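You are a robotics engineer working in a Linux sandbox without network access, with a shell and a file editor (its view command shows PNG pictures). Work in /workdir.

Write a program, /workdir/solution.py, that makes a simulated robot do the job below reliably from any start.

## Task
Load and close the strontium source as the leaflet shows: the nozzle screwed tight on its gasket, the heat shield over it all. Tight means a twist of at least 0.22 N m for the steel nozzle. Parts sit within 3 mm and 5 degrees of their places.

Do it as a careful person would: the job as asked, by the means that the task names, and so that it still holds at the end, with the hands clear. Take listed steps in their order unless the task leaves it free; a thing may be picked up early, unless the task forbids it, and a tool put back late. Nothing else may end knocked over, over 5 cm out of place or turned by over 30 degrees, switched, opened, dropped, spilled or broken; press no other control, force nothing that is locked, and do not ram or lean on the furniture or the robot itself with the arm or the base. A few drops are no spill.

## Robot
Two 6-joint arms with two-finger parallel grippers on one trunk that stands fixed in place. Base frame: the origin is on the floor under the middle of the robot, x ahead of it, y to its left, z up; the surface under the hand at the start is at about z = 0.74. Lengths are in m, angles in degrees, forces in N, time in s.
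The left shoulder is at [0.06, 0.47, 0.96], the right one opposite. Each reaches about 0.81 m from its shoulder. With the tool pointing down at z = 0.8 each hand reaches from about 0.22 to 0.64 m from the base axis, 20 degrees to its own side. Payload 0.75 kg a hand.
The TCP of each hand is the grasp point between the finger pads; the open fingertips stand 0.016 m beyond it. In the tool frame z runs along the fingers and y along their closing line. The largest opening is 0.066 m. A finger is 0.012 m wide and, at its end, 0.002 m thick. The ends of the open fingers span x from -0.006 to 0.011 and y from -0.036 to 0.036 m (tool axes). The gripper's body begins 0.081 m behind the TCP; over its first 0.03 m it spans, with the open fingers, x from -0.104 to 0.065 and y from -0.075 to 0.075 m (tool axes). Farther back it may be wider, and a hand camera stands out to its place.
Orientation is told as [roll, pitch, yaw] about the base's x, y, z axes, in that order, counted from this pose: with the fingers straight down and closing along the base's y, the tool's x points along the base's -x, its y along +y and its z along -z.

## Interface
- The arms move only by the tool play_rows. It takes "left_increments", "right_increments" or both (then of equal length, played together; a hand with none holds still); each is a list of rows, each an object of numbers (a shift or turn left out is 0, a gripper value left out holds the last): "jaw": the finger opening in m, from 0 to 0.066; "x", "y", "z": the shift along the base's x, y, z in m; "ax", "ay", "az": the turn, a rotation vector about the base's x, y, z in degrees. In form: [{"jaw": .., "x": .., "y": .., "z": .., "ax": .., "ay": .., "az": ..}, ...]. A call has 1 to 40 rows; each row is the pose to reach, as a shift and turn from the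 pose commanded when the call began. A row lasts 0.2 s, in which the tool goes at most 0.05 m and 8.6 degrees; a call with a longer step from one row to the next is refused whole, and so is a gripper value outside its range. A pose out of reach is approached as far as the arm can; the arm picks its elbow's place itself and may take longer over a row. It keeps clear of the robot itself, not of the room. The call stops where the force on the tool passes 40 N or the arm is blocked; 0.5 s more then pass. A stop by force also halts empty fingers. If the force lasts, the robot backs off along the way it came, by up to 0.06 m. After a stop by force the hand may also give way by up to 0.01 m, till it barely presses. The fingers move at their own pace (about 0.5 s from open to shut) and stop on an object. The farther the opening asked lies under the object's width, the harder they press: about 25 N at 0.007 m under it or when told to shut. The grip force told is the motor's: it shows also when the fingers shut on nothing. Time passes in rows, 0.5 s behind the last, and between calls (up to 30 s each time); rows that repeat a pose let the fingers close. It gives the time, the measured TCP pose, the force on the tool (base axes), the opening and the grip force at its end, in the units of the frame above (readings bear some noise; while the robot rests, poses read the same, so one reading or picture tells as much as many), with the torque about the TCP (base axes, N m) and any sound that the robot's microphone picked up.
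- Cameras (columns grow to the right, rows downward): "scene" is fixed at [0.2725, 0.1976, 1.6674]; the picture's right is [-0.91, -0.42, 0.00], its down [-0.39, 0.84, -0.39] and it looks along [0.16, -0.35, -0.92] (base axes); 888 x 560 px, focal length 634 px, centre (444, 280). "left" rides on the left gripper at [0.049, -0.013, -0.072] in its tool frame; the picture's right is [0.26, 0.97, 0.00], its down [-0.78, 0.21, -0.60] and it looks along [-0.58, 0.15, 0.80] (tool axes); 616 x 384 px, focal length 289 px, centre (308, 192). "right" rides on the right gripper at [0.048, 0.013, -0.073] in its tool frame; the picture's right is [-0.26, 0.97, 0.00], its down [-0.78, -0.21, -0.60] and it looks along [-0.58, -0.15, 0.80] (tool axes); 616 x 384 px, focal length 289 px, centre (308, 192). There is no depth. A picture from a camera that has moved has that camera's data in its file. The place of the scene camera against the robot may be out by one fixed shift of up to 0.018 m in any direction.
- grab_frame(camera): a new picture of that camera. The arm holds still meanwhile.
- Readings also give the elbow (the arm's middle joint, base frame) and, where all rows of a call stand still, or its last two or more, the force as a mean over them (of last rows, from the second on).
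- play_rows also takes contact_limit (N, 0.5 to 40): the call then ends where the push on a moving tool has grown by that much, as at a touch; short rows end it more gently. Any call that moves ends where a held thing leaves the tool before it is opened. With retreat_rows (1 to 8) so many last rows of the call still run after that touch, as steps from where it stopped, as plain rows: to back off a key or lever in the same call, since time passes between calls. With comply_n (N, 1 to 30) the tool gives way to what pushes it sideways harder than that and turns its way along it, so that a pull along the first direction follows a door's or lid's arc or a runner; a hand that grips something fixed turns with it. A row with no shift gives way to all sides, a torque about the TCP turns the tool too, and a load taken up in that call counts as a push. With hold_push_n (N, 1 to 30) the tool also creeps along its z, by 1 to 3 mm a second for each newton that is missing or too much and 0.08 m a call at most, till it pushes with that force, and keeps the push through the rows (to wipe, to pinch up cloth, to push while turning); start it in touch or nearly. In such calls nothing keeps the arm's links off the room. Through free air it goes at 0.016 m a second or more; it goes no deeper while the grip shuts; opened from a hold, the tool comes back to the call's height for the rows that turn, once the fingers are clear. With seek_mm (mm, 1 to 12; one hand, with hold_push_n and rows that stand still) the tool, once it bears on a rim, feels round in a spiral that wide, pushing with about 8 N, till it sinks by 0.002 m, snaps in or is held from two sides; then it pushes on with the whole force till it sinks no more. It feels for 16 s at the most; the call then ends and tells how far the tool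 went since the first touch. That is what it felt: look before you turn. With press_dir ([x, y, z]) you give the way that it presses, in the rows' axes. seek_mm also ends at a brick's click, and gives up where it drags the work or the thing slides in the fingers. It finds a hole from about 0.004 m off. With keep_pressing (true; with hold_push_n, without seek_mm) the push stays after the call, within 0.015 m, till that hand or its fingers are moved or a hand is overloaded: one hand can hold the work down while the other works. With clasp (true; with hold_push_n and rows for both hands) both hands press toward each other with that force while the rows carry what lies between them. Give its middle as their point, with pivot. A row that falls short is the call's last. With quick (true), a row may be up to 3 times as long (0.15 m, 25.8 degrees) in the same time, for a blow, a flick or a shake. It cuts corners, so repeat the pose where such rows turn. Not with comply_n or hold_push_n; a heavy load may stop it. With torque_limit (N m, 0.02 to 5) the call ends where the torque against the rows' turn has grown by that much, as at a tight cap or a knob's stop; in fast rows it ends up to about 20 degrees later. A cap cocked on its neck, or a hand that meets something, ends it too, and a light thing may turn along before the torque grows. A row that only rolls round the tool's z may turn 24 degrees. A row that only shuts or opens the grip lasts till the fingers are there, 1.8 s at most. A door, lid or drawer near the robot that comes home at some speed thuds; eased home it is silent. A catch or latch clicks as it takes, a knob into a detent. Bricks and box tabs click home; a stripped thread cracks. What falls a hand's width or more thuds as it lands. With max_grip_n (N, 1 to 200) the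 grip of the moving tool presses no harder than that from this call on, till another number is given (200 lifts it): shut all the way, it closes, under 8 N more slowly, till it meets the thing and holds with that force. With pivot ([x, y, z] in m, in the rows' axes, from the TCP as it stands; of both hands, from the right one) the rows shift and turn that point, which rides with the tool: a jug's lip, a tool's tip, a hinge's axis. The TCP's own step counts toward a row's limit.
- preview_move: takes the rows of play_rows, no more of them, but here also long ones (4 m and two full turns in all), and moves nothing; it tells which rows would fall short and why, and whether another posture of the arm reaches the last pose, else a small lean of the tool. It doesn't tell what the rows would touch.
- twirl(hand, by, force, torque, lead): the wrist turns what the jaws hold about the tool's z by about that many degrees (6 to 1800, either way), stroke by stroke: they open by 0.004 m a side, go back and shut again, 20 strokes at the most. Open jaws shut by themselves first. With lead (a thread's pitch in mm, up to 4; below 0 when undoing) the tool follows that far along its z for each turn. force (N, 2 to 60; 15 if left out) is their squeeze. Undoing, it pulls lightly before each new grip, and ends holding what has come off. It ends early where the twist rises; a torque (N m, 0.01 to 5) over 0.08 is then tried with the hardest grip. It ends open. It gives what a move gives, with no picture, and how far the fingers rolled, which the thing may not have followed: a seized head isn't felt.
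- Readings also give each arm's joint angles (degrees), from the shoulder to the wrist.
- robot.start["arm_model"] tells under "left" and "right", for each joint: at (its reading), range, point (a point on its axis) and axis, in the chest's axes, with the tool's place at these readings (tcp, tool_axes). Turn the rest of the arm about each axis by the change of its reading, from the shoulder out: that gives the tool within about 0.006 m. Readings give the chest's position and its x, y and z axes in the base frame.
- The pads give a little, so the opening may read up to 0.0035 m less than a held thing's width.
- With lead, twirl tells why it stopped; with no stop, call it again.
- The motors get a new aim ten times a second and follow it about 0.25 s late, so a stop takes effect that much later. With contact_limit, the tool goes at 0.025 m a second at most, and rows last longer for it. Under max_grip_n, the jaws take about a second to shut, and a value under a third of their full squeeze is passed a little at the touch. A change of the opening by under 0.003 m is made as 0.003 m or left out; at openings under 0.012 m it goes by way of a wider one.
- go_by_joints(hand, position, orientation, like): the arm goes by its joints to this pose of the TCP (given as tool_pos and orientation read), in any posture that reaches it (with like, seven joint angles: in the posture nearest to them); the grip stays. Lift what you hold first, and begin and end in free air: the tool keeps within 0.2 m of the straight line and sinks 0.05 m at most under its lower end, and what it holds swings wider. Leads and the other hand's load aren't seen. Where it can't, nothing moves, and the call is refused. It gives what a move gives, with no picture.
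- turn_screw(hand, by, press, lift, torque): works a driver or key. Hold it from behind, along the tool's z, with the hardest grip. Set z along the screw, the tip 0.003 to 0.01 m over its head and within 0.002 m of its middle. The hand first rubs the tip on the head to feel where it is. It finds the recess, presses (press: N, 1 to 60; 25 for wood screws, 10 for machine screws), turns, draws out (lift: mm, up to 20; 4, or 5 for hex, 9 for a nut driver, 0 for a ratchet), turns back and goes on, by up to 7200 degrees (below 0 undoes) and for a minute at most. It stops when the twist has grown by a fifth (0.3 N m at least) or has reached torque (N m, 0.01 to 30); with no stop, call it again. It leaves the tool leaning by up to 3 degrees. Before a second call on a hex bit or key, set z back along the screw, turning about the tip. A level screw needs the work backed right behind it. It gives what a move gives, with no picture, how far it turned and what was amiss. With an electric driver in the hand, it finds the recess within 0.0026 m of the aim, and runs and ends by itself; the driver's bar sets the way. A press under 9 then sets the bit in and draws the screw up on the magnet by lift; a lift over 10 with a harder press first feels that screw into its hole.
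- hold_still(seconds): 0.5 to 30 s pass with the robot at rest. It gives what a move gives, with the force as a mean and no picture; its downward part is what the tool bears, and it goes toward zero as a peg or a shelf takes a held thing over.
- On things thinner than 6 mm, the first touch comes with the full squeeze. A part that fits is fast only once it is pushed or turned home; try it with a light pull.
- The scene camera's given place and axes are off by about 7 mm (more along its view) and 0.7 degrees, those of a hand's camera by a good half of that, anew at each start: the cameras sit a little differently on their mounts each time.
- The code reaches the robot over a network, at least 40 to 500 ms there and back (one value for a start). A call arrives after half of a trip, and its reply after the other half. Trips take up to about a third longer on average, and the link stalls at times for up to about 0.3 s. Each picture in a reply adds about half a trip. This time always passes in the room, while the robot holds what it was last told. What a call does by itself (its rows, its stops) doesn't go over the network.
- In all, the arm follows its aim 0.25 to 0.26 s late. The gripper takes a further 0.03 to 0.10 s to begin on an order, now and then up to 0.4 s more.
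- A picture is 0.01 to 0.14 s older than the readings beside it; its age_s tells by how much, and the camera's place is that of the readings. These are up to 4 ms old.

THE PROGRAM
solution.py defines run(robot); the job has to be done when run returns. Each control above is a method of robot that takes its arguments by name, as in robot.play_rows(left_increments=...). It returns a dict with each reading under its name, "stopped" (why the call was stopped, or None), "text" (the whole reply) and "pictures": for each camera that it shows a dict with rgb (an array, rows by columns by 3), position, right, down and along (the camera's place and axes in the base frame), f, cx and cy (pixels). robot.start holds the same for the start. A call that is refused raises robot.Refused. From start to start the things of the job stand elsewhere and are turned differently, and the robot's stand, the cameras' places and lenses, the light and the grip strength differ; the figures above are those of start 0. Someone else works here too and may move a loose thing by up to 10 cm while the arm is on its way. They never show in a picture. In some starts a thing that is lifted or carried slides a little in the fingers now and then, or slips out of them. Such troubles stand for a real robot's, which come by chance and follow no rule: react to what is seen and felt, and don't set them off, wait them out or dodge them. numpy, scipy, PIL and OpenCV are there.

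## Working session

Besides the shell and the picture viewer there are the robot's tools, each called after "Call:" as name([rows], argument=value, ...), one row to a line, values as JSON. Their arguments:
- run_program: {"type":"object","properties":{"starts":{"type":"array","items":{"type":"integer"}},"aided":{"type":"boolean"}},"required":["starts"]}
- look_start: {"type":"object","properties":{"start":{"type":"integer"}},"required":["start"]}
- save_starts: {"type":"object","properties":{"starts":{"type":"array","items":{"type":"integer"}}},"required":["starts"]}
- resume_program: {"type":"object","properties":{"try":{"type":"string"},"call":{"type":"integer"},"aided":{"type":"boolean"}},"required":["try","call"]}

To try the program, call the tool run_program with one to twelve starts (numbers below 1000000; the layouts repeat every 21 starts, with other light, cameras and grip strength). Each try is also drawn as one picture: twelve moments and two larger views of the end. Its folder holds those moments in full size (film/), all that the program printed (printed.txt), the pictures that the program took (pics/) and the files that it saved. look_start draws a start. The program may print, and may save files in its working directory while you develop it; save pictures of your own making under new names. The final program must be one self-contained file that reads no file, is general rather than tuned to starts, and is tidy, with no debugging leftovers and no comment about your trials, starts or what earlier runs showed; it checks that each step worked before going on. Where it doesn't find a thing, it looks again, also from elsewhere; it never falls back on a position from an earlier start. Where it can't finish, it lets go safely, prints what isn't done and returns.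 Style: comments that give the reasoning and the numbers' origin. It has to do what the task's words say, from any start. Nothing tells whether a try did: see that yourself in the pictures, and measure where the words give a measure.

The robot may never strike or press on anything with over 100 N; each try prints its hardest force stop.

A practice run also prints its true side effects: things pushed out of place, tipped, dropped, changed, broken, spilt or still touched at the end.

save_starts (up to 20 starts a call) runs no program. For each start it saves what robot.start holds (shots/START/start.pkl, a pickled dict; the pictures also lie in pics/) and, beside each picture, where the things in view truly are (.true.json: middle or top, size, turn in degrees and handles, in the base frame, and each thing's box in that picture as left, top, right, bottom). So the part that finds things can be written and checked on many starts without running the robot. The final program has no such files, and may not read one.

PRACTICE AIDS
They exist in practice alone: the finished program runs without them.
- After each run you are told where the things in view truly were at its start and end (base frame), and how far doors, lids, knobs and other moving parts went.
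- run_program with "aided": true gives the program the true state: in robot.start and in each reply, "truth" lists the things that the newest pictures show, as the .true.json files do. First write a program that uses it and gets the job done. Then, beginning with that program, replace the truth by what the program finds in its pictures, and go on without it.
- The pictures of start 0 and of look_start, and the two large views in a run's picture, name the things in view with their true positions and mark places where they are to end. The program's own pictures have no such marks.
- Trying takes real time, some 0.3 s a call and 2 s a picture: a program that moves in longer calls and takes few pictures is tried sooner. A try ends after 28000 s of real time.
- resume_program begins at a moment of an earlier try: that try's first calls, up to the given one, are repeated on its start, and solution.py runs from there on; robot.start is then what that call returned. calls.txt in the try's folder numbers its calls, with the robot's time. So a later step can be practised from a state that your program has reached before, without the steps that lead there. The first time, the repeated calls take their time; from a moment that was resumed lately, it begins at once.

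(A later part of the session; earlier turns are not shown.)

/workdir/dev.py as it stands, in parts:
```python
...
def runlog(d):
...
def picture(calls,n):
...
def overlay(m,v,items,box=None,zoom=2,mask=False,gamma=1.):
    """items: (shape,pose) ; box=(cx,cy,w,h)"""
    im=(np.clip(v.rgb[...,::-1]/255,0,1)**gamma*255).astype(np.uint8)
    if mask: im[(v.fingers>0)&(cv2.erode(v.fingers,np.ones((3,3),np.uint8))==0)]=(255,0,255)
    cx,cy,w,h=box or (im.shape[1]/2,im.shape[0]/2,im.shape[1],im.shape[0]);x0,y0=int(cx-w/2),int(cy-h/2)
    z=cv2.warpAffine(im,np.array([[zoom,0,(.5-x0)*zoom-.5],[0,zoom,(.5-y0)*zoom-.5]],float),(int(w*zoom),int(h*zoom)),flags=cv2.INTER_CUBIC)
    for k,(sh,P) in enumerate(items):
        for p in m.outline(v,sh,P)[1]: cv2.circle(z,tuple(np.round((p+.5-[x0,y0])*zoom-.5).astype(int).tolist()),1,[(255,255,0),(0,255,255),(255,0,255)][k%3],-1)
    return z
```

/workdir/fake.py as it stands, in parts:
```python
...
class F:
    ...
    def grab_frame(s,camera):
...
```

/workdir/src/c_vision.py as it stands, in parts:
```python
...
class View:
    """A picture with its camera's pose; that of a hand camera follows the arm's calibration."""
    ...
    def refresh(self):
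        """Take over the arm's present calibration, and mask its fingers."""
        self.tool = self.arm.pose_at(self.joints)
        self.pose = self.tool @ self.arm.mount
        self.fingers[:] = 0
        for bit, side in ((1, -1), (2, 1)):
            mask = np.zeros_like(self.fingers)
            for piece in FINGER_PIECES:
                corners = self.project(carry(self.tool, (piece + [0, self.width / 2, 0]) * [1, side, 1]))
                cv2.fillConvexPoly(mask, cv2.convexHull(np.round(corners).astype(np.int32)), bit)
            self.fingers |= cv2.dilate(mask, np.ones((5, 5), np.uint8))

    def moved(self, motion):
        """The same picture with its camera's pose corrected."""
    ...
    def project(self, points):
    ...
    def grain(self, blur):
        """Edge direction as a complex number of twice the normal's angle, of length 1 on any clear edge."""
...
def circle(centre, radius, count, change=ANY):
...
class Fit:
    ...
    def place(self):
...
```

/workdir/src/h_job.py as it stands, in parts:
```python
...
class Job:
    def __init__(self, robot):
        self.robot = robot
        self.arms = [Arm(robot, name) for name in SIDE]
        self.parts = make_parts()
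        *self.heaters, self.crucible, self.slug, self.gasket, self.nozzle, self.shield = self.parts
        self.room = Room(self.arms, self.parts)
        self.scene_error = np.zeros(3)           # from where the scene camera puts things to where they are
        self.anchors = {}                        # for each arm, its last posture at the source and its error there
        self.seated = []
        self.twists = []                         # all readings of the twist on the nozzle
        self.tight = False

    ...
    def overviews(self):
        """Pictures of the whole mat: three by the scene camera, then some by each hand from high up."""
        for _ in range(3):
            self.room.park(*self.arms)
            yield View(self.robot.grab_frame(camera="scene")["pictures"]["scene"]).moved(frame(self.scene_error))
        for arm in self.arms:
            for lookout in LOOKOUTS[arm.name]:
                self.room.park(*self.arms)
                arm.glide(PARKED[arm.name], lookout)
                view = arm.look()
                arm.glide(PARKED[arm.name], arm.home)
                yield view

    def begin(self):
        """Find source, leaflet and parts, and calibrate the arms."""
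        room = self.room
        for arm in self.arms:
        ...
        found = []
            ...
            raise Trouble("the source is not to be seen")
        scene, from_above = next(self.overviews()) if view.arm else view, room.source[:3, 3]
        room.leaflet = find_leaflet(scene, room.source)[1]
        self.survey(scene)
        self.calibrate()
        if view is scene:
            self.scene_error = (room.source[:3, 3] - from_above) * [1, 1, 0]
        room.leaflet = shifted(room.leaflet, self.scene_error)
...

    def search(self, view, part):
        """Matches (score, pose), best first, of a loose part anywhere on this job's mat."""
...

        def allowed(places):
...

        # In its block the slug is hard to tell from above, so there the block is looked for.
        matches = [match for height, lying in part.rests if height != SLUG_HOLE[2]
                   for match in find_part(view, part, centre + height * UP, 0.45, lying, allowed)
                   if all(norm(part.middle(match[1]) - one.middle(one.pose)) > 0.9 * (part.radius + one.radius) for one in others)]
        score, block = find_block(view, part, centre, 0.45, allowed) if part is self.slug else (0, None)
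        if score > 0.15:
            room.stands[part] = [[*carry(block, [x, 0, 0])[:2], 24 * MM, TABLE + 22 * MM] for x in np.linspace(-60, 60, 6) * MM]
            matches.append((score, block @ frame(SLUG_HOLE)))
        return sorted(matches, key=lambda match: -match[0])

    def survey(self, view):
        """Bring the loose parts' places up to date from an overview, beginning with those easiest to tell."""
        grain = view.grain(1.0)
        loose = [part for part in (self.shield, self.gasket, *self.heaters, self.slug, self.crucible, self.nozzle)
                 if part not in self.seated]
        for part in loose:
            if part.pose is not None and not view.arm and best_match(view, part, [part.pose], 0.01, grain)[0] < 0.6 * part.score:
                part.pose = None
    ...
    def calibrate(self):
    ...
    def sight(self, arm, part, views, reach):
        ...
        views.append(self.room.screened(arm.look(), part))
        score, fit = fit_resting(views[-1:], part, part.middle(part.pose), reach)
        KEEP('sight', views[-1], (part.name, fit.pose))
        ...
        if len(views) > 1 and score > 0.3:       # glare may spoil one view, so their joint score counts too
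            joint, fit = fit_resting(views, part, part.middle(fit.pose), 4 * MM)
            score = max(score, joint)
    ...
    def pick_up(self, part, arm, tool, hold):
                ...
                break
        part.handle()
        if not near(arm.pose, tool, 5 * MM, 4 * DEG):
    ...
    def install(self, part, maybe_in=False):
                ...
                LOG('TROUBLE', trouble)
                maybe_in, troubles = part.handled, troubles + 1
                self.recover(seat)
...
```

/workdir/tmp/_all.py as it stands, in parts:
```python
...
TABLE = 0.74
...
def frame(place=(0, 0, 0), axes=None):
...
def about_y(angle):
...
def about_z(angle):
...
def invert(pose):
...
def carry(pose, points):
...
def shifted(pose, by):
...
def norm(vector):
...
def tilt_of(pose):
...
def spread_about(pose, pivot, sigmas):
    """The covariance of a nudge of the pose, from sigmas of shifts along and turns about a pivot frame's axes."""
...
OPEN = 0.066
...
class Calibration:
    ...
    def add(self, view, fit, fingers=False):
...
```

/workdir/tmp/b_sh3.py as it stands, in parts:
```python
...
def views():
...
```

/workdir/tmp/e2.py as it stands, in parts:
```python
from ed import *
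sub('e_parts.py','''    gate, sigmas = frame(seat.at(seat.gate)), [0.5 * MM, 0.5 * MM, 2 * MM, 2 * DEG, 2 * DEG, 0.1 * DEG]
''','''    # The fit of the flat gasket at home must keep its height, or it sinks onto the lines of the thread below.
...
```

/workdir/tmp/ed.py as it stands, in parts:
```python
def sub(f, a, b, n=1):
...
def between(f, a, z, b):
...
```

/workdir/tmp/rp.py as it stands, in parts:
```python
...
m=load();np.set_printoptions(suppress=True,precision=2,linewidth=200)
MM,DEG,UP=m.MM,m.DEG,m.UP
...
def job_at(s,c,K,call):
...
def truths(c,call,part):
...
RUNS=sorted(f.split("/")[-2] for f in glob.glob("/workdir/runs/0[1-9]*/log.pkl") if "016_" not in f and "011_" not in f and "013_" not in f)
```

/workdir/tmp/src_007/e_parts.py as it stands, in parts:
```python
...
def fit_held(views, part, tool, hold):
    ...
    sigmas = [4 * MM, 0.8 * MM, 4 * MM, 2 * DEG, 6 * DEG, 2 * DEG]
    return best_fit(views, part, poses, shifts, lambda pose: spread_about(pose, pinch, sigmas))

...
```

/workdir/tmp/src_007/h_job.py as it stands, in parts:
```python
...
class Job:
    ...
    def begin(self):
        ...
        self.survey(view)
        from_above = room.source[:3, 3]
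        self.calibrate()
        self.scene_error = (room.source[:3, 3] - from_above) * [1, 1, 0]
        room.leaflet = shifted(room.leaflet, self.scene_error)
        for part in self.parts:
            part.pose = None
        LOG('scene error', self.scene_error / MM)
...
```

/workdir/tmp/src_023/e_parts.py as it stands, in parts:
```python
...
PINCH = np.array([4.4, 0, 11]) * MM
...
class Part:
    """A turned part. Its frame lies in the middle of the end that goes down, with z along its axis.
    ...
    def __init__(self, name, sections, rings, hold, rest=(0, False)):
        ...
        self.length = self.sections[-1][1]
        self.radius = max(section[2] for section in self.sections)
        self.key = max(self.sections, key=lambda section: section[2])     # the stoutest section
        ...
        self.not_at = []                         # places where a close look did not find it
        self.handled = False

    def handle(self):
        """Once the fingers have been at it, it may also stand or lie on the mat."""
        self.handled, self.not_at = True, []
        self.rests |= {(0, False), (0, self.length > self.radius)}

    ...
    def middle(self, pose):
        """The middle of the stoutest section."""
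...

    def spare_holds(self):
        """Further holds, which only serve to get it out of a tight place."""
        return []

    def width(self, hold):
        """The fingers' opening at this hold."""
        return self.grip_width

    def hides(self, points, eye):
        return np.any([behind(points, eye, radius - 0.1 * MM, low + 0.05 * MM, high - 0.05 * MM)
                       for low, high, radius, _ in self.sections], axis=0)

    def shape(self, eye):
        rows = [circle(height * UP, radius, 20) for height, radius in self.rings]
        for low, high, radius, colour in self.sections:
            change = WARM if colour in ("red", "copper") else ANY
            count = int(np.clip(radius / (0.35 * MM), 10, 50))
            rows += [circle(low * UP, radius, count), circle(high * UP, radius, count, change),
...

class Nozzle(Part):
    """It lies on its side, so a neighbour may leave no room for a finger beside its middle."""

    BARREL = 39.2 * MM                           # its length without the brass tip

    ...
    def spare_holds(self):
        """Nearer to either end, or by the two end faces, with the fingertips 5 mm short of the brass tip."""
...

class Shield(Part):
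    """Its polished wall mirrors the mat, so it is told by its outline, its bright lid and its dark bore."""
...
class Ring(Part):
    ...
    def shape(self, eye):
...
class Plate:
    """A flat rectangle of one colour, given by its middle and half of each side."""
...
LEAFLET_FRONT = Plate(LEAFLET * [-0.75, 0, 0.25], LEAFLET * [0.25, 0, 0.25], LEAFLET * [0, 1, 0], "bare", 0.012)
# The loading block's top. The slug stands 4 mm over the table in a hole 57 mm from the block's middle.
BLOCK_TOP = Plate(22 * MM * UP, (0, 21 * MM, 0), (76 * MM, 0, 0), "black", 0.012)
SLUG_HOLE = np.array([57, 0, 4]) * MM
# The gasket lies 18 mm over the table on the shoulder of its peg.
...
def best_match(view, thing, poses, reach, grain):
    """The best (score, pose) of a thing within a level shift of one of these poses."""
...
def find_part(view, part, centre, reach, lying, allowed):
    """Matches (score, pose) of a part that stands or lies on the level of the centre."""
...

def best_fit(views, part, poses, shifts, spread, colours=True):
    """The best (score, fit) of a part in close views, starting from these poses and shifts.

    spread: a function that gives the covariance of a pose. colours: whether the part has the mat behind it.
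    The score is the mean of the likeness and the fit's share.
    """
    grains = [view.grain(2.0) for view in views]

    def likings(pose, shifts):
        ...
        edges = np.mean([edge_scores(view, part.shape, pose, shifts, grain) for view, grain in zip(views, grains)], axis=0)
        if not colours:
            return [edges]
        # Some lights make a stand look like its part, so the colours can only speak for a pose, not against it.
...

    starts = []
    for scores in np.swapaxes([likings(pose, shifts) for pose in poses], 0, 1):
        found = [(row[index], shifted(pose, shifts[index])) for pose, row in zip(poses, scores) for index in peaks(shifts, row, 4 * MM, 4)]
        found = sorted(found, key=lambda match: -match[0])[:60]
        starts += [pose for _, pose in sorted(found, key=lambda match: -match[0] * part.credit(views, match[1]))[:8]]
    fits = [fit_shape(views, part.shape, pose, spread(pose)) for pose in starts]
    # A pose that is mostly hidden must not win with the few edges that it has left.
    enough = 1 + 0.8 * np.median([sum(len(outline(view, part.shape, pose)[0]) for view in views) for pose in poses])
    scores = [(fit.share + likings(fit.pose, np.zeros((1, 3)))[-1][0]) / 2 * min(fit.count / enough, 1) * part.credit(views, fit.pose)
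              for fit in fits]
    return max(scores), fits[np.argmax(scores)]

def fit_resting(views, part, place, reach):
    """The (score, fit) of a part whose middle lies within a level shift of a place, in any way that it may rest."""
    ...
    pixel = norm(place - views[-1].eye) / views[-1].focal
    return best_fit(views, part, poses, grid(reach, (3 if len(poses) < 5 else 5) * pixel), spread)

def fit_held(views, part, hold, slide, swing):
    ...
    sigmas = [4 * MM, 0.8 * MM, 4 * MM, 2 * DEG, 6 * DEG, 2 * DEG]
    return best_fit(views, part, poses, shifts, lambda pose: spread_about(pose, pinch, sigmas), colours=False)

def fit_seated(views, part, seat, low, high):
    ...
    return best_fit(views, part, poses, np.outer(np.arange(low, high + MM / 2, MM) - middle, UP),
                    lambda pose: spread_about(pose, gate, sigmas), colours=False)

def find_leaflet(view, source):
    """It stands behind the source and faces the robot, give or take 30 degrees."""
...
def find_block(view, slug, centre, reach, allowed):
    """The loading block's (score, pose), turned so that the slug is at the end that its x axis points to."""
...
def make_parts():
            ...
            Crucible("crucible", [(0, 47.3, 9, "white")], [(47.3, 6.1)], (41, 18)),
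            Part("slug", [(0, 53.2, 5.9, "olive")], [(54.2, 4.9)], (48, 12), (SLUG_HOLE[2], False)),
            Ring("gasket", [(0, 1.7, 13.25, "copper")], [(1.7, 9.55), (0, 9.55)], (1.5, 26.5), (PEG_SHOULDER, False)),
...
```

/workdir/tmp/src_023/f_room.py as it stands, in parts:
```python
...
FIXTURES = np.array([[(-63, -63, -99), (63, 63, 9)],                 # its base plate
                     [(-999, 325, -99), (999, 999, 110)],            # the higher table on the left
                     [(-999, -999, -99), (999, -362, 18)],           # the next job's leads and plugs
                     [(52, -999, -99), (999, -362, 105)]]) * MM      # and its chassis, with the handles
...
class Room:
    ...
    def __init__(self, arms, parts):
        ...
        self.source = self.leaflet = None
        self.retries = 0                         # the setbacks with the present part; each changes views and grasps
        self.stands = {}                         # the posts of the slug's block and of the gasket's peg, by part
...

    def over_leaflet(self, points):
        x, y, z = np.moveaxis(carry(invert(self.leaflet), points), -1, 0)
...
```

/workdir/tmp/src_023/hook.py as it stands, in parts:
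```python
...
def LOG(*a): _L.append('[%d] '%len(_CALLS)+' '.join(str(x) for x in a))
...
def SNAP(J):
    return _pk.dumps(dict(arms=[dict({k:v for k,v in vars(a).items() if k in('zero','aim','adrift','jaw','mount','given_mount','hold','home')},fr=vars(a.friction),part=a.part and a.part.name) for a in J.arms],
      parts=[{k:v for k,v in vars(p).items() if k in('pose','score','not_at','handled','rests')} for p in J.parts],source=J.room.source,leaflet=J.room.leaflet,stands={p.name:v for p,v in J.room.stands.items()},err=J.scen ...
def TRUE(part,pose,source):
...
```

View /workdir/tmp/a.png

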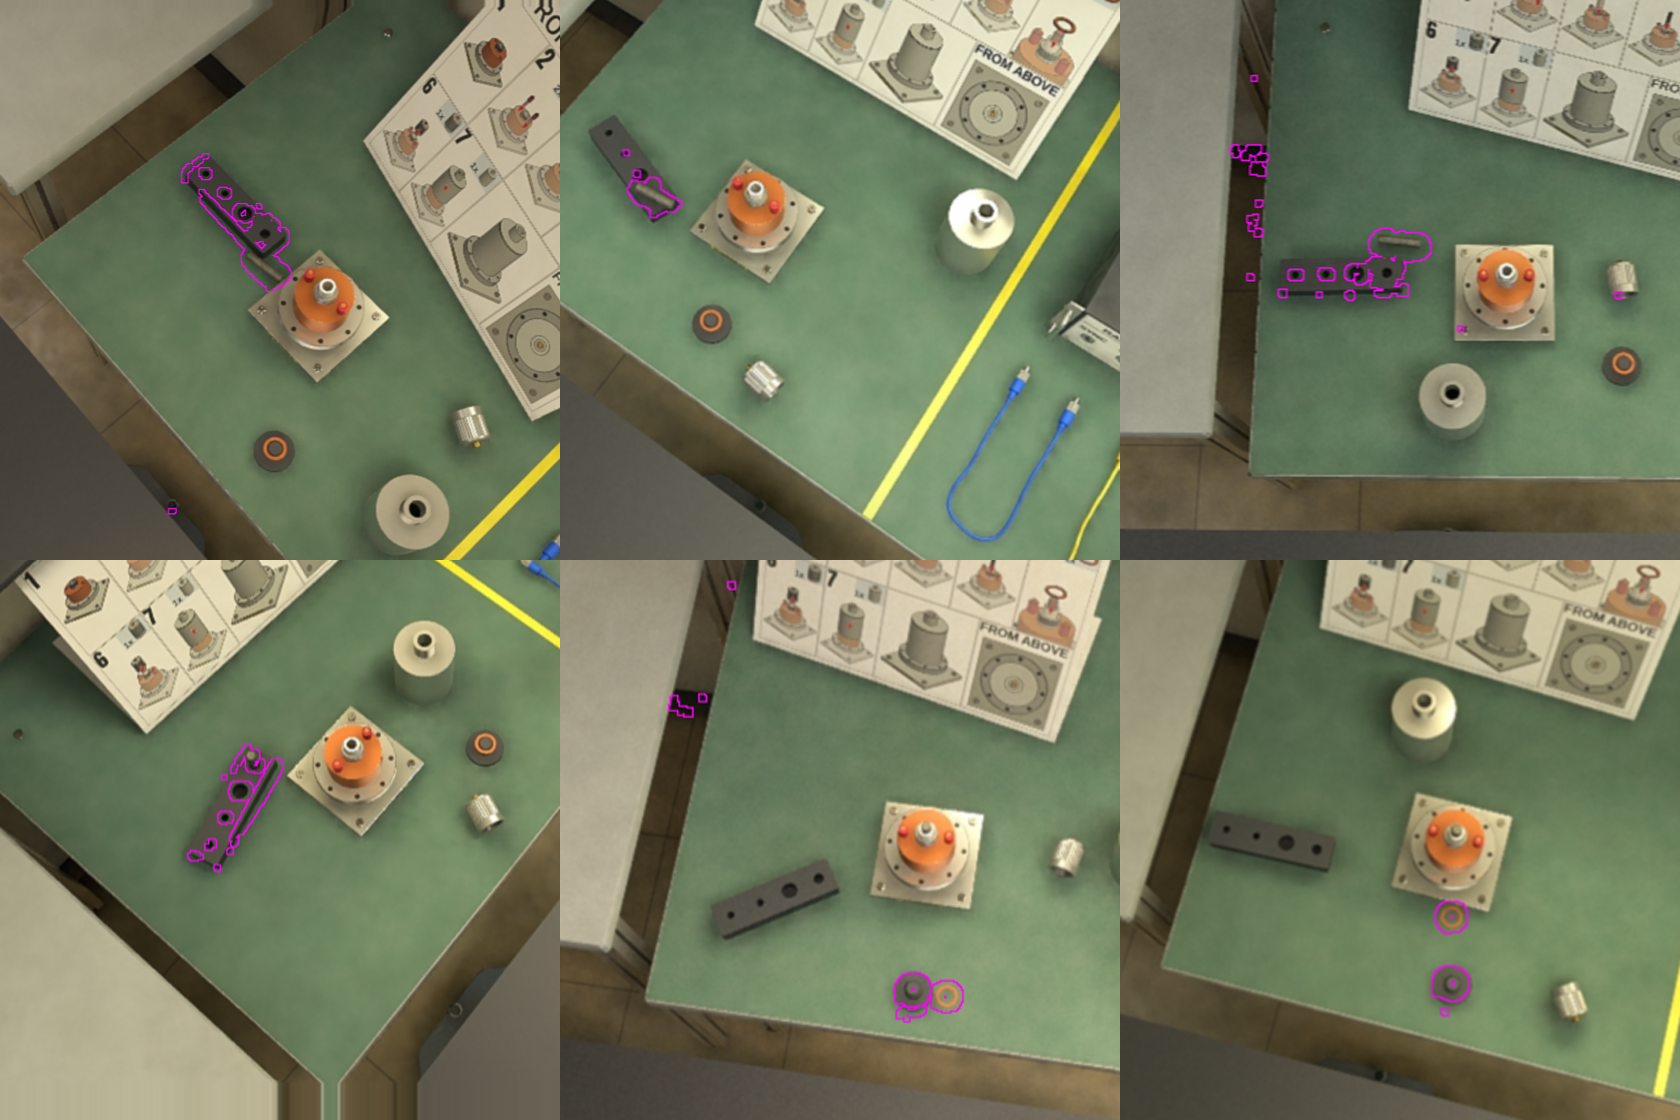

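```bash
cd /workdir && grep -n "\.fingers" src/[a-h]_*.py | cut -c1-160; cat src/b_arm.py
```

```text
src/c_vision.py:30:        self.fingers = np.zeros(self.rgb.shape[:2], np.uint8)
src/c_vision.py:40:        self.fingers[:] = 0
src/c_vision.py:42:            mask = np.zeros_like(self.fingers)
src/c_vision.py:46:            self.fingers |= cv2.dilate(mask, np.ones((5, 5), np.uint8))
src/c_vision.py:77:            covered = self.pick(pixels, self.fingers)
src/c_vision.py:102:        field = field / (np.abs(field) + 60) * (self.fingers == 0)
src/c_vision.py:135:        self.maps.update({colour: fit * (self.fingers == 0) for colour, fit in maps.items()})
src/c_vision.py:283:    view.fingers = np.zeros_like(view.fingers)


# ------------------------------------------------------------------ motion

OPEN = 0.066
# How much each joint is used to aim a part sideways, and a safe share of its dead band to skip when it
# turns round. Forearm roll and wrist pitch have the least friction for their lever.
AIMING = np.array([0.1, 0, 0.1, 1, 1, 0]) ** 2
SLACK = np.array([0, 0, 0, 0.08, 0.15, 0]) * DEG


class Friction:
    """A Kalman filter for how far each joint's aim must lead the joint to move it.

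    Friction holds a joint until its aim leaves a dead band, and the arm's weight shifts that band. The state
    is the shift for each metre of lever (6), the bands' middles without it (6) and their half widths (6).
    The starting values are typical ones from stepping the joints to and fro; every move refines them.
    """

    def __init__(self, name):
        self.name = name
        self.state = np.array([0, 4.2, 0.8, 2.5, 1.5, 0, 0, 0.85, 0, 0, 0, 0, 0.15, 1.2, 0.4, 0.12, 0.15, 0.15]) * DEG
        self.doubt = np.diag((np.r_[0, 1.5, 1.5, 2, 2, 0, 0.1, 0.5, 0.4, 0.2, 0.2, 0.1, 0.1, 0.4, 0.2, 0.15, 0.15, 0.15] * DEG) ** 2)

    def slope(self, joints, way):
        return np.hstack([np.diag(jacobian(self.name, joints)[2]), np.eye(6), np.diag(way)])

    def lead(self, joints, way):
        """The lead at which the joints go this way (+1 or -1 each), or with 0 the middle of the band."""
        return self.slope(joints, way) @ self.state

    def unsettle(self, amount):
        """Sag and friction change with posture and load; amount 1 stands for a wholly new posture."""
        drift = np.r_[np.zeros(6), 0.1, 0.4, 0.3, 0.1, 0.15, 0.1, 0.04, 0.2, 0.12, 0.05, 0.06, 0.04] * DEG
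        self.doubt += np.diag(drift ** 2) * min(amount, 1)

    def learn(self, joints, way, lead, noise):
        """Joints that have just moved freely rest at the edge of their bands."""
        moved = way != 0
        slope = self.slope(joints, way)[moved]
        gain = self.doubt @ slope.T @ np.linalg.inv(slope @ self.doubt @ slope.T + np.diag(noise[moved] ** 2))
        self.state += gain @ (lead[moved] - slope @ self.state)
        self.doubt -= gain @ slope @ self.doubt


class Arm:
    """One arm: its readings, its calibration and moves that allow for the joints' friction."""

    def __init__(self, robot, name):
        self.robot, self.name = robot, name
        self.zero = np.zeros(6)                  # true joint angle minus its reading
        self.friction = Friction(name)
        self.take(robot.start)
        self.aim = forward(name, self.at_ease)   # the pose last commanded, which rows count from
        self.adrift = True                       # whether that pose is only a guess, as at the start and after a stop
        self.jaw = self.width
        self.given_mount = invert(self.pose) @ View(robot.start["pictures"][name]).pose
        self.mount = self.given_mount            # the camera in the tool frame
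        self.home = None                         # the pose at which it waits
        self.part = self.hold = None             # the part in the fingers, and its pose in the tool frame

    def take(self, reply):
        """Keep this arm's readings. The joints are worked out from the tool's pose, which has more digits."""
        name = self.name
        axes = Rotation.from_euler("xyz", reply[name + "_orientation"], degrees=True).as_matrix() @ DOWN
        self.joints = inverse(name, frame(reply[name + "_tool_pos"], axes))
        self.force = np.array(reply[name + "_wrist_force"])
        self.torque = np.array(reply[name + "_wrist_torque"])
        self.width = reply[name + "_width"]
        self.squeeze = reply[name + "_finger_force"]
        self.reply = reply

    @property
    def pose(self):
        """Where the tool truly is."""
        return self.pose_at(self.joints)

    @property
    def lead(self):
        """How far each joint's aim is ahead of its reading."""
        return wrap(inverse(self.name, self.aim) - self.joints)

    @property
    def at_ease(self):
        """The joints' aims at which the arm stays where it is and pushes on nothing."""
        return self.joints + self.friction.lead(self.joints, np.zeros(6))

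    def pose_at(self, joints):
        return forward(self.name, joints + self.zero)

    def joints_for(self, pose):
        return inverse(self.name, pose) - self.zero

    def play(self, aims, jaw=None, **options):
        """Command these joint aims, a row each; steps too long for a row are cut up."""
        poses, last = [], inverse(self.name, self.aim)
        for aim in aims:
            count = 1
            while True:
                part = [forward(self.name, last + (aim - last) * (k + 1) / count) for k in range(count)]
                steps = np.array([gap(a, b) for a, b in zip([poses[-1] if poses else self.aim] + part, part)])
                if norm(steps[:, :3]).max() < 0.048 and norm(steps[:, 3:]).max() < 8.3 * DEG:
                    break
                count += 1
            poses += part
            last = aim
        if jaw is not None:
            self.jaw = float(np.clip(jaw, 0, OPEN))
        while poses:
            # A call takes 40 rows, and its rotation vectors must stay well under half a turn.
            steps = [gap(self.aim, pose) for pose in poses[:40]]
            count = next((k for k, step in enumerate(steps) if norm(step[3:]) > 150 * DEG), len(steps))
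            rows = [dict(zip(("x", "y", "z", "ax", "ay", "az"), np.r_[step[:3], step[3:] / DEG].tolist()))
                    for step in steps[:count]]
            if jaw is not None:
                rows[0]["jaw"] = self.jaw
            try:
                self.take(self.robot.play_rows(**{self.name + "_increments": rows}, **options))
            except self.robot.Refused as refusal:
                raise Trouble("a move of the %s arm was refused: %s" % (self.name, refusal))
            # After a stop, or a row that fell short, the robot's commanded pose is wherever the arm got to.
            fault = self.reply["stopped"] or ("out of reach" in self.reply["text"] and "a pose was out of reach")
            if fault:
                self.aim, self.adrift = forward(self.name, self.at_ease), True
                LOG('STOP', [line for line in self.reply["text"].split('\n') if 'reach' in line or 'stopped' in line])
                raise Trouble("the %s arm did not finish a move: %s" % (self.name, fault))
            self.aim, poses = poses[count - 1], poses[count:]

    def pin_aim(self):
        """In free air, command the guessed pose outright. A degree's error in it would upset a stretched elbow."""
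        orientation = Rotation.from_matrix(self.aim[:3, :3] @ DOWN).as_euler("xyz", degrees=True)
        with suppress(self.robot.Refused):
            self.take(self.robot.go_by_joints(hand=self.name, position=self.aim[:3, 3].tolist(), orientation=orientation.tolist(),
                                              like=list(self.reply[self.name + "_joint angles"])))
            self.adrift = bool(self.reply["stopped"])

    def follow(self, path, jaw=None, free=True, rest=1, **options):
        """Move through these joint readings. Each joint's aim leads it by its dead band, in the way it goes."""
        start, lead = self.joints, self.lead
        aims, anchor, way, run = [], start.copy(), np.zeros(6), np.zeros(6)
        for joints in path:
            step = np.where(np.abs(joints - anchor) > 0.02 * DEG, joints - anchor, 0)
            run = np.where(step * way < 0, 0, run) + np.abs(step)
            way, anchor = np.where(step != 0, np.sign(step), way), anchor + step
            before, lead = lead, np.where(way != 0, self.friction.lead(joints, way), lead)
            if not aims and len(path) > 1 and np.abs(lead - before).max() > 0.5 * DEG:
                aims.append(start + lead)        # cross the bands first, so that all joints set off together
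            aims.append(joints + lead)
        self.play(aims + aims[-1:] * rest, jaw, **options)
        self.friction.unsettle(np.abs(self.joints - start).max() / (40 * DEG))
        if free and not self.adrift:
            went = ((self.joints - start) * way > 0.1 * DEG) | (run > 1.5 * DEG)
            speed = np.abs(path[-1] - (path[-2] if len(path) > 1 else start))
            # At a stretched elbow the robot's own aims for it and the shoulder stray from those worked out here.
            stretched = np.array([0, 0.05, 0.1, 0, 0, 0]) * max(50 * DEG - self.joints[2], 0)
            self.friction.learn(self.joints, way * went, self.lead, 0.04 * DEG + 0.03 * speed + stretched)

    def glide(self, *poses):
        """Go through poses by the joints' shortest ways, which must be known to be free."""
        path = [self.joints]
        for goal in map(self.joints_for, poses):
            path += list(np.linspace(path[-1], goal, int(np.abs(goal - path[-1]).max() / (6 * DEG)) + 2)[1:])
        self.follow(path[1:], rest=2)

    def move(self, poses, step, **options):
        """Go through these tool poses in straight lines, by about one step a row."""
        path = []
        for start, end in zip([self.pose] + poses, poses):
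            way = gap(start, end)
            count = int(max(1, np.ceil(norm(way[:3]) / step), np.ceil(norm(way[3:]) / (6 * DEG))))
            path += [self.joints_for(nudged(start, way * (k + 1) / count)) for k in range(count)]
        self.follow(path, **options)

    def thread(self, point, mouth, depth):
        """Lower a point of the tool through a mouth just below it, until it is that deep or meets something.

        From rest the joints stick and then jump, the heavy ones by a millimetre or more. So the light wrist
        joints do the aiming, and the shoulder alone, whose arc is nearly upright here, does the lowering.
        """
        way, stalled = np.zeros(6), 0
        falling = self.friction.lead(self.joints, np.ones(6))[1]     # the lead at which the shoulder goes down
        step = np.eye(6)[1] * max(falling - 0.5 * DEG - self.lead[1], 0)
        for _ in range(60):
            tip, slope = carry(self.pose, point), jacobian(self.name, self.joints + self.zero)
            lever = slope[:3] + np.cross(slope[3:].T, tip - self.pose[:3, 3]).T
            over = tip[2] - mouth[2]
            off = (mouth + lever[:, 1] / lever[2, 1] * max(over, 0) - tip)[:2]
            if over > 1 * MM:
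                falling = max(falling, self.lead[1])
            # Leading by 0.8 degrees more than in free air, the shoulder presses with about 3 N.
            pressing = self.lead[1] > falling + 0.8 * DEG
            stalled += pressing
            LOG('        over %.1f off' % (over / MM), (off / MM).round(2), 'lead %.2f' % ((self.lead[1] - falling) / DEG), self.force)
            if over < -depth or stalled > 4:
                return
            if norm(off) > 0.15 * MM:
                shift = unit(off) * np.clip(norm(off), 0.3 * MM, 0.8 * MM)
                aiming = AIMING * (np.linalg.solve(lever[:2] * AIMING @ lever[:2].T, shift) @ lever[:2])
                before, way = way, np.where(np.abs(aiming) * norm(lever.T) > 0.12 * MM, np.sign(aiming), way)
                step += aiming + SLACK * (way - before)
            if not pressing and (norm(off) < 0.35 * MM or not 0 < over < 4.5 * MM):
                step[1] += 0.13 * DEG
            self.play([inverse(self.name, self.aim) + step])
            step = np.zeros(6)

    def relax(self):
        self.play([self.at_ease])

    def bear_down(self):
        """Rest the hand, with about 2 N, on what it holds, so that it follows that down."""
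        aim = self.at_ease
        aim[1] = self.joints[1] + self.friction.lead(self.joints, np.ones(6))[1] + 0.4 * DEG
        self.play([aim])

    def grip(self, force):
        self.set_jaw(0, max_grip_n=force)

    def set_jaw(self, jaw, **options):
        self.play([inverse(self.name, self.aim)] * 2, jaw, **options)

    def grips(self, width):
        """The pads give, so the opening reads up to 3.5 mm less than a held part's width."""
        return -5 * MM < self.width - width < 2.5 * MM

    def look(self):
        view = View(self.robot.grab_frame(camera=self.name)["pictures"][self.name], self)
        self.joints = view.joints.copy()         # the picture's readings are the newest
        return view
```

```bash
cd /workdir/tmp && cp -r ../src src_024 && sed -i 's/\(self\|view\)\.fingers\b/\1.mask/g' ../src/c_vision.py && sed -i 's/v\.fingers/v.mask/g' ../dev.py && python3 - <<'EOF'
from ed import *
sub('c_vision.py','''        self.mask = np.zeros(self.rgb.shape[:2], np.uint8)
''','''        self.mask = np.zeros(self.rgb.shape[:2], np.uint8)      # set where the picture is to be ignored
''')
sub('c_vision.py','''and mask its fingers."""''','''and mask its fingers, each with a bit of its own."""''')
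sub('c_vision.py','''            mask = np.zeros_like(self.mask)
''','''            finger = np.zeros_like(self.mask)
''')
sub('c_vision.py','cv2.fillConvexPoly(mask,','cv2.fillConvexPoly(finger,')
sub('c_vision.py','cv2.dilate(mask,','cv2.dilate(finger,')
sub('c_vision.py','''    @property
    def eye(self):''','''    def since(self, earlier, place, radius):
        """The fixed camera's picture, masked but for what has changed since an earlier one, and round a place."""
        view = copy.copy(self)
        change = cv2.GaussianBlur(np.log((self.rgb + 10) / (earlier.rgb + 10)), (0, 0), 1)
        # Grain and shifting shadows change it by up to 0.04 on this scale.
        news = cv2.dilate((norm(change - np.median(change, (0, 1))) > 0.1).astype(np.uint8), np.ones((5, 5), np.uint8))
        cv2.circle(news, self.project(place).astype(int).tolist(), int(radius * self.focal / norm(place - self.eye)) + 2, 1, -1)
        view.mask, view.maps = 1 - news, {}
        return view

    @property
    def eye(self):''')

sub('e_parts.py','''        self.handled = False

    def handle(self):
        """Once the fingers have been at it, it may also stand or lie on the mat."""
        self.handled, self.not_at = True, []
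''','''        self.handled = None                      # (scene view, its middle, its extent) before the fingers were at it

    def handle(self, scene):
        """Once the fingers have been at it, it may also stand or lie on the mat."""
        self.handled, self.not_at = (scene, self.middle(self.pose), self.radius + self.length / 2), []
''')
between('e_parts.py','''    def spare_holds(self):
        """Further holds''','''    def hides(''','''    def spare_holds(self):
        """Further holds, which only serve to get it out of a tight place where it lies:
        elsewhere along its barrel, or by the barrel's end faces."""
        holds = [self.hold(lean) @ frame((self.grip_height - height) * UP) for lean in np.arange(-135, 136, 15) * DEG
                 for height in np.linspace(max(0.7 * self.radius, 5 * MM), self.barrel - 5 * MM, 4)]
        holds += [invert(frame([self.off_axis, 0, self.barrel / 2], about_y(-np.pi / 2) @ about_z(roll)) @ frame(-PINCH))
                  for roll in (-np.pi / 2, np.pi / 2)]
        return [hold for hold in holds if tilt_of(self.pose) > 45 * DEG and self.width(hold) < OPEN - 10 * MM]

    def width(self, hold):
        """The fingers' opening at this hold; their pads reach 5 mm to either side of the pinch."""
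        if abs(hold[1, 2]) > 0.7:
            return self.barrel
        height = carry(invert(hold), PINCH)[2]
        return 2 * min(self.sections, key=lambda section: (max(section[0] - height, height - section[1], 5 * MM), -section[2]))[2]

''')
between('e_parts.py','''    BARREL = 39.2''','''class Shield''','''    def __init__(self, *arguments):
        super().__init__(*arguments)
        # The barrel ends at the brass tip, and fingers on its end faces have to stay 5 mm short of that.
        self.barrel, self.off_axis = self.sections[-1][0], 13.5 * MM

    def hold(self, lean):
        """Heavy and stout as it is, the fingertips reach 3 mm farther past its widest."""
        return shifted(super().hold(lean), -3 * MM * UP)


''')
sub('e_parts.py','''        self.radius = max(section[2]''','''        self.barrel, self.off_axis = self.length, 0      # how far apart its end faces are, and where they are pinched
        self.radius = max(section[2]''')
sub('e_parts.py','''class Nozzle(Part):''','''class Slug(Part):
    """It stands in a hole of the loading block, so it may also topple onto that."""

    def handle(self, scene):
        super().handle(scene)
        self.rests.add((BLOCK[2], True))


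class Nozzle(Part):''')
sub('e_parts.py','Part("slug",','Slug("slug",')
sub('e_parts.py','''# The loading block's top. The slug stands 4 mm over the table in a hole 57 mm from the block's middle.
BLOCK_TOP = Plate(22 * MM * UP, (0, 21 * MM, 0), (76 * MM, 0, 0), "black", 0.012)
SLUG_HOLE = np.array([57, 0, 4]) * MM''','''# The loading block: half its length, half its width and its height; and where the slug stands in it.
BLOCK, SLUG_HOLE = np.array([(76, 21, 22), (57, 0, 4)]) * MM
BLOCK_TOP = Plate(BLOCK * [0, 0, 1], BLOCK * [0, 1, 0], BLOCK * [1, 0, 0], "black", 0.012)''')
sub('e_parts.py','def best_fit(views, part, poses, shifts, spread, colours=True):','def best_fit(views, part, poses, shifts, spread, possible=None):')
sub('e_parts.py','''    spread: a function that gives the covariance of a pose. colours: whether the part has the mat behind it.
''','''    spread: a function that gives the covariance of a pose.
    possible: for a part at rest, a function that tells whether it can have a pose. Only such a part
    has the mat behind it, so only then do the colours count.
''')
sub('e_parts.py','        if not colours:\n','        if not possible:\n')
sub('e_parts.py','''        found = sorted(found, key=lambda match: -match[0])[:60]
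        starts += [pose for _, pose in sorted(found, key=lambda match: -match[0] * part.credit(views, match[1]))[:8]]
''','''        found = sorted(found, key=lambda match: -match[0] * allowed(match[1]))[:60]
        starts += [pose for _, pose in sorted(found, key=lambda match: -match[0] * credit(match[1]))[:8]]
''')
sub('e_parts.py','''    starts = []
    for scores in np.swapaxes''','''    def allowed(pose):
        return not possible or possible(pose)

    def credit(pose):
        return allowed(pose) * part.credit(views, pose)

    starts = []
    for scores in np.swapaxes''')
sub('e_parts.py','''min(fit.count / enough, 1) * part.credit(views, fit.pose)
              for fit in fits]''','''min(fit.count / enough, 1) * credit(fit.pose) for fit in fits]''')
sub('e_parts.py','def fit_resting(views, part, place, reach):','def fit_resting(views, room, part, place, reach):')
sub('e_parts.py','* pixel), spread)','* pixel), spread, partial(room.bears, part))')
sub('e_parts.py','spread_about(pose, pinch, sigmas), colours=False)','spread_about(pose, pinch, sigmas))')
sub('e_parts.py','spread_about(pose, gate, sigmas), colours=False)','spread_about(pose, gate, sigmas))')

sub('f_room.py','''        self.retries = 0 ''','''        self.block = np.eye(4)                   # the loading block's pose, once it is found
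        self.retries = 0 ''')
sub('f_room.py','''    def over_leaflet(self''','''    def bears(self, part, pose):
        """Whether a part can rest at this pose. It lies either on the block, or beside that and the base plate."""
        if tilt_of(pose) < 45 * DEG:
            return True
        axis = carry(pose, np.outer(np.linspace(0.1, 0.9, 5) * part.length, UP))
        on_block, on_plate = ((np.abs(carry(invert(base), axis)[:, :2]) < halves[:2]).all(1)
                              for base, halves in ((self.block, BLOCK), (self.source, FIXTURES[0, 1])))
        return on_block[2] if axis[2, 2] > TABLE + part.radius + BLOCK[2] / 2 else not (on_block.any() or on_plate[2])

    def over_leaflet(self''')

sub('h_job.py','''        self.anchors = {} ''','''        self.scene = None                        # the scene camera's latest view
        self.anchors = {} ''')
sub('h_job.py','''            yield View(self.robot.grab_frame(camera="scene")["pictures"]["scene"]).moved(frame(self.scene_error))
''','''            self.scene = View(self.robot.grab_frame(camera="scene")["pictures"]["scene"]).moved(frame(self.scene_error))
            yield self.scene
''')
sub('h_job.py','''        scene, from_above = next(self.overviews()) if view.arm else view, room.source[:3, 3]
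        room.leaflet = find_leaflet(scene, room.source)[1]
        self.survey(scene)
        self.calibrate()
        if view is scene:
''','''        from_above = room.source[:3, 3]
        room.leaflet = find_leaflet(self.scene, room.source)[1]
        self.survey(self.scene)
        self.calibrate()
        if not view.arm:
''')
between('h_job.py','''        # In its block the slug is hard to tell from above''','''    def survey(''','''        # In its block the slug is hard to tell from above, so there the block is looked for.
        score, block = find_block(view, part, centre, 0.45, allowed) if part is self.slug else (0, None)
        LOG('   block %.2f' % score, block is not None and block[:3, 3]) if part is self.slug else 0
        matches = []
        if score > (0.35 if view.arm else 0.15):
            room.block, matches = block, [(score, block @ frame(SLUG_HOLE))]
            room.stands[part] = [[*carry(block, [x, 0, 0])[:2], 24 * MM, TABLE + BLOCK[2]] for x in np.linspace(-60, 60, 6) * MM]
        if part.handled and not view.arm:        # unless it is where it was, the picture has changed where it is
            view = view.since(*part.handled)
        if part.handled:
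            matches = [best_match(view, part, [pose], 0.008, view.grain(1.2)) for _, pose in matches]
        matches += [(score, pose) for height, lying in part.rests if height != SLUG_HOLE[2]
                    for score, pose in find_part(view, part, centre + height * UP, 0.45, lying, allowed) if room.bears(part, pose)
                    and all(norm(part.middle(pose) - one.middle(one.pose)) > 0.9 * (part.radius + one.radius) for one in others)]
        return sorted(matches, key=lambda match: -match[0])

''')
sub('h_job.py','fit_resting(views[-1:], part,','fit_resting(views[-1:], self.room, part,')
sub('h_job.py','fit_resting(views, part,','fit_resting(views, self.room, part,')
sub('h_job.py','part.handle()','part.handle(self.scene)')
sub('h_job.py','maybe_in, troubles = part.handled, troubles + 1','maybe_in, troubles = bool(part.handled), troubles + 1')
sub('hook.py',"parts=[{k:v for k,v in vars(p).items() if k in('pose','score','not_at','handled','rests')} for p in J.parts],","parts=[dict({k:v for k,v in vars(p).items() if k in('pose','score','not_at','rests')},handled=p.handled and (None,*p.handled[1:])) for p in J.parts],block=J.room.block,")
EOF
cat > t9.py <<'EOF'
from rp import *
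# replay of the searches after staged drops
import re
m.LOG=lambda *a:print('      ',*a) if 'block' in a[0] else 0
for run in [r for r in RUNS if r[:3]=='023'][int(sys.argv[1])::2]:
  L=open(f'/workdir/runs/{run}/log.txt').read();D=re.findall(r'\[(\d+)\] DROP (\D+) [\d.]+ \[',L)
  if not D: continue
  s,c,K=runlog(run);S=[i+1 for i in range(len(c)) if c[i][0]=='grab_frame' and c[i][1]['camera']=='scene']
  for call,name in D:
    call=int(call);a=max(i for i in S if i<call);b=min([i for i in S if i>call],default=None)
    if not b: continue
    J=job_at(s,c,K,b);p=J.P[name];A,B=(m.View(picture(c,n)).moved(m.frame(J.scene_error)) for n in (a,b))
    p.pose=[k for k in K if k['tag']=='sight' and k['call']<=call][-1]['extra'][1];p.handle(A);p.pose=None
    if name!='slug': J.search(A,(q:=m.make_parts()[3],setattr(J,'slug',q))[0])
    M=J.search(B,p);T=truths(c,b,p)
    print(run,name,[(t['centre'],t.get('tilt')) for t in T][:2])
    for sc,P in M[:3]: print('    %.2f'%sc,(m.carry(P,p.length/2*UP)/MM).round(),'tilt %d'%(m.tilt_of(P)/DEG),'off %d'%min([m.norm(m.carry(P,p.length/2*UP)-t['centre'])/MM for t in T],default=-1))
EOF
(python3 t9.py 0 > s0.txt 2>&1 &) ; python3 t9.py 1 > s1.txt 2>&1; while pgrep -f "t9.py 0" >/dev/null; do sleep 3; done; cat s0.txt s1.txt
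```

```text
          block 0.64 [0.43 0.18 0.74]
023_start101 second heater [([0.417, -0.162, 0.764], 0), ([0.475, -0.062, 0.806], 0)]
    0.50 [ 415. -165.  763.] tilt 0 off 4
    0.50 [ 415. -165.  763.] tilt 0 off 3
    0.20 [ 439. -158.  746.] tilt 90 off 28
          block 0.64 [0.43 0.18 0.74]
023_start101 gasket []
    0.86 [395. -58. 741.] tilt 0 off -1
    0.85 [392. -58. 759.] tilt 0 off -1
    0.07 [383. -78. 741.] tilt 0 off -1
          block 0.71 [0.38 0.15 0.74]
023_start103 crucible [([0.385, -0.114, 0.764], 0), ([0.385, -0.114, 0.764], 0)]
    0.74 [ 384. -118.  764.] tilt 0 off 3
    0.70 [ 386. -117.  764.] tilt 0 off 3
    0.27 [ 410. -125.  749.] tilt 90 off 30
          block 0.73 [0.38 0.15 0.74]
023_start103 nozzle [([0.502, -0.252, 0.757], 90), ([0.502, -0.252, 0.757], 90)]
    0.50 [ 501. -257.  757.] tilt 90 off 4
    0.26 [ 498. -250.  762.] tilt 0 off 6
    0.15 [ 503. -241.  757.] tilt 90 off 10
          block 0.71 [0.49 0.15 0.74]
023_start85 second heater [([0.466, 0.038, 0.764], 0), ([0.475, -0.062, 0.806], 0)]
    0.63 [465.  43. 763.] tilt 0 off 5
    0.63 [465.  43. 763.] tilt 0 off 5
    0.40 [491.  60. 746.] tilt 90 off 38
          block 0.72 [0.49 0.15 0.74]
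023_start85 slug [([0.468, 0.055, 0.746], 90), ([0.468, 0.055, 0.746], 90)]
    0.42 [471.  53. 746.] tilt 90 off 3
    0.38 [466.  66. 746.] tilt 90 off 11
    0.30 [464.  76. 746.] tilt 90 off 21
          block 0.70 [0.36 0.12 0.74]
023_start87 slug [([0.389, 0.068, 0.771], 0), ([0.389, 0.068, 0.771], 0)]
    0.47 [394.  74. 767.] tilt 0 off 8
    0.46 [393.  75. 767.] tilt 0 off 9
    0.43 [393.  73. 771.] tilt 0 off 6
          block 0.70 [0.39 0.09 0.74]
023_start90 gasket [([0.303, -0.135, 0.741], 180), ([0.303, -0.135, 0.741], 180)]
    0.75 [ 302. -136.  741.] tilt 0 off 1
    0.75 [ 298. -137.  759.] tilt 0 off 18
    0.04 [ 319. -148.  759.] tilt 0 off 27
          block 0.70 [0.52 0.33 0.74]
023_start102 crucible [([0.647, 0.149, 0.764], 0), ([0.647, 0.149, 0.764], 0)]
    0.65 [641. 149. 764.] tilt 0 off 5
    0.65 [641. 149. 764.] tilt 0 off 5
    0.33 [646. 146. 749.] tilt 90 off 15
          block 0.71 [0.52 0.33 0.74]
023_start102 gasket [([0.333, 0.053, 0.741], 0), ([0.333, 0.053, 0.741], 0)]
    0.65 [319.  52. 759.] tilt 0 off 22
    0.65 [324.  49. 741.] tilt 0 off 10
    0.07 [327.  53. 759.] tilt 0 off 18
          block 0.71 [0.52 0.33 0.74]
023_start102 nozzle [([0.354, 0.135, 0.739], 180), ([0.353, 0.135, 0.741], 180)]
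    0.63 [340. 136. 762.] tilt 0 off 24
    0.36 [346. 135. 757.] tilt 90 off 18
    0.10 [334. 100. 757.] tilt 90 off 43
          block 0.64 [0.43 0.26 0.74]
023_start104 second heater [([0.451, 0.157, 0.764], 0), ([0.475, 0.038, 0.806], 0)]
    0.59 [453. 148. 763.] tilt 0 off 9
    0.59 [453. 148. 763.] tilt 0 off 9
    0.33 [451. 145. 746.] tilt 90 off 21
          block 0.63 [0.43 0.26 0.74]
023_start104 slug [([0.41, 0.218, 0.771], 0), ([0.41, 0.218, 0.771], 0)]
    0.51 [413. 210. 767.] tilt 0 off 9
    0.47 [414. 209. 771.] tilt 0 off 9
    0.27 [436. 238. 768.] tilt 90 off 32
          block 0.62 [0.43 0.26 0.74]
023_start104 gasket [([0.293, 0.024, 0.745], 164), ([0.293, 0.024, 0.745], 164)]
    0.70 [295.  16. 741.] tilt 0 off 9
    0.68 [295.  12. 759.] tilt 0 off 18
    -0.01 [287.  29. 741.] tilt 0 off 9
          block 0.74 [0.44 0.34 0.74]
023_start86 second heater [([0.475, 0.138, 0.806], 0), ([0.55, 0.179, 0.764], 0)]
    0.52 [546. 179. 763.] tilt 0 off 3
    0.50 [548. 179. 763.] tilt 0 off 1
    0.43 [545. 177. 763.] tilt 0 off 5
          block 0.67 [0.44 0.34 0.74]
023_start86 slug [([0.421, 0.284, 0.768], 90), ([0.421, 0.284, 0.768], 90)]
    0.49 [422. 289. 768.] tilt 90 off 5
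    0.38 [420. 304. 768.] tilt 90 off 20
    0.38 [421. 283. 768.] tilt 90 off 1
          block 0.67 [0.49 0.11 0.74]
023_start89 crucible [([0.429, 0.123, 0.764], 0), ([0.429, 0.123, 0.764], 0)]
    0.88 [432. 121. 764.] tilt 0 off 3
    0.88 [432. 121. 764.] tilt 0 off 3
    0.36 [445. 128. 749.] tilt 90 off 22
          block 0.66 [0.49 0.12 0.74]
023_start89 slug [([0.542, 0.048, 0.746], 90), ([0.542, 0.048, 0.746], 90)]
    0.47 [541.  48. 746.] tilt 90 off 1
    0.41 [419. -33. 767.] tilt 0 off 148
    0.40 [ 461. -222.  767.] tilt 0 off 282
          block 0.69 [0.56 0.05 0.74]
023_start92 slug [([0.573, -0.006, 0.771], 0), ([0.573, -0.006, 0.771], 0)]
    0.45 [571. -11. 767.] tilt 0 off 6
    0.41 [569. -10. 771.] tilt 0 off 5
    0.24 [577. -16. 768.] tilt 90 off 11
```

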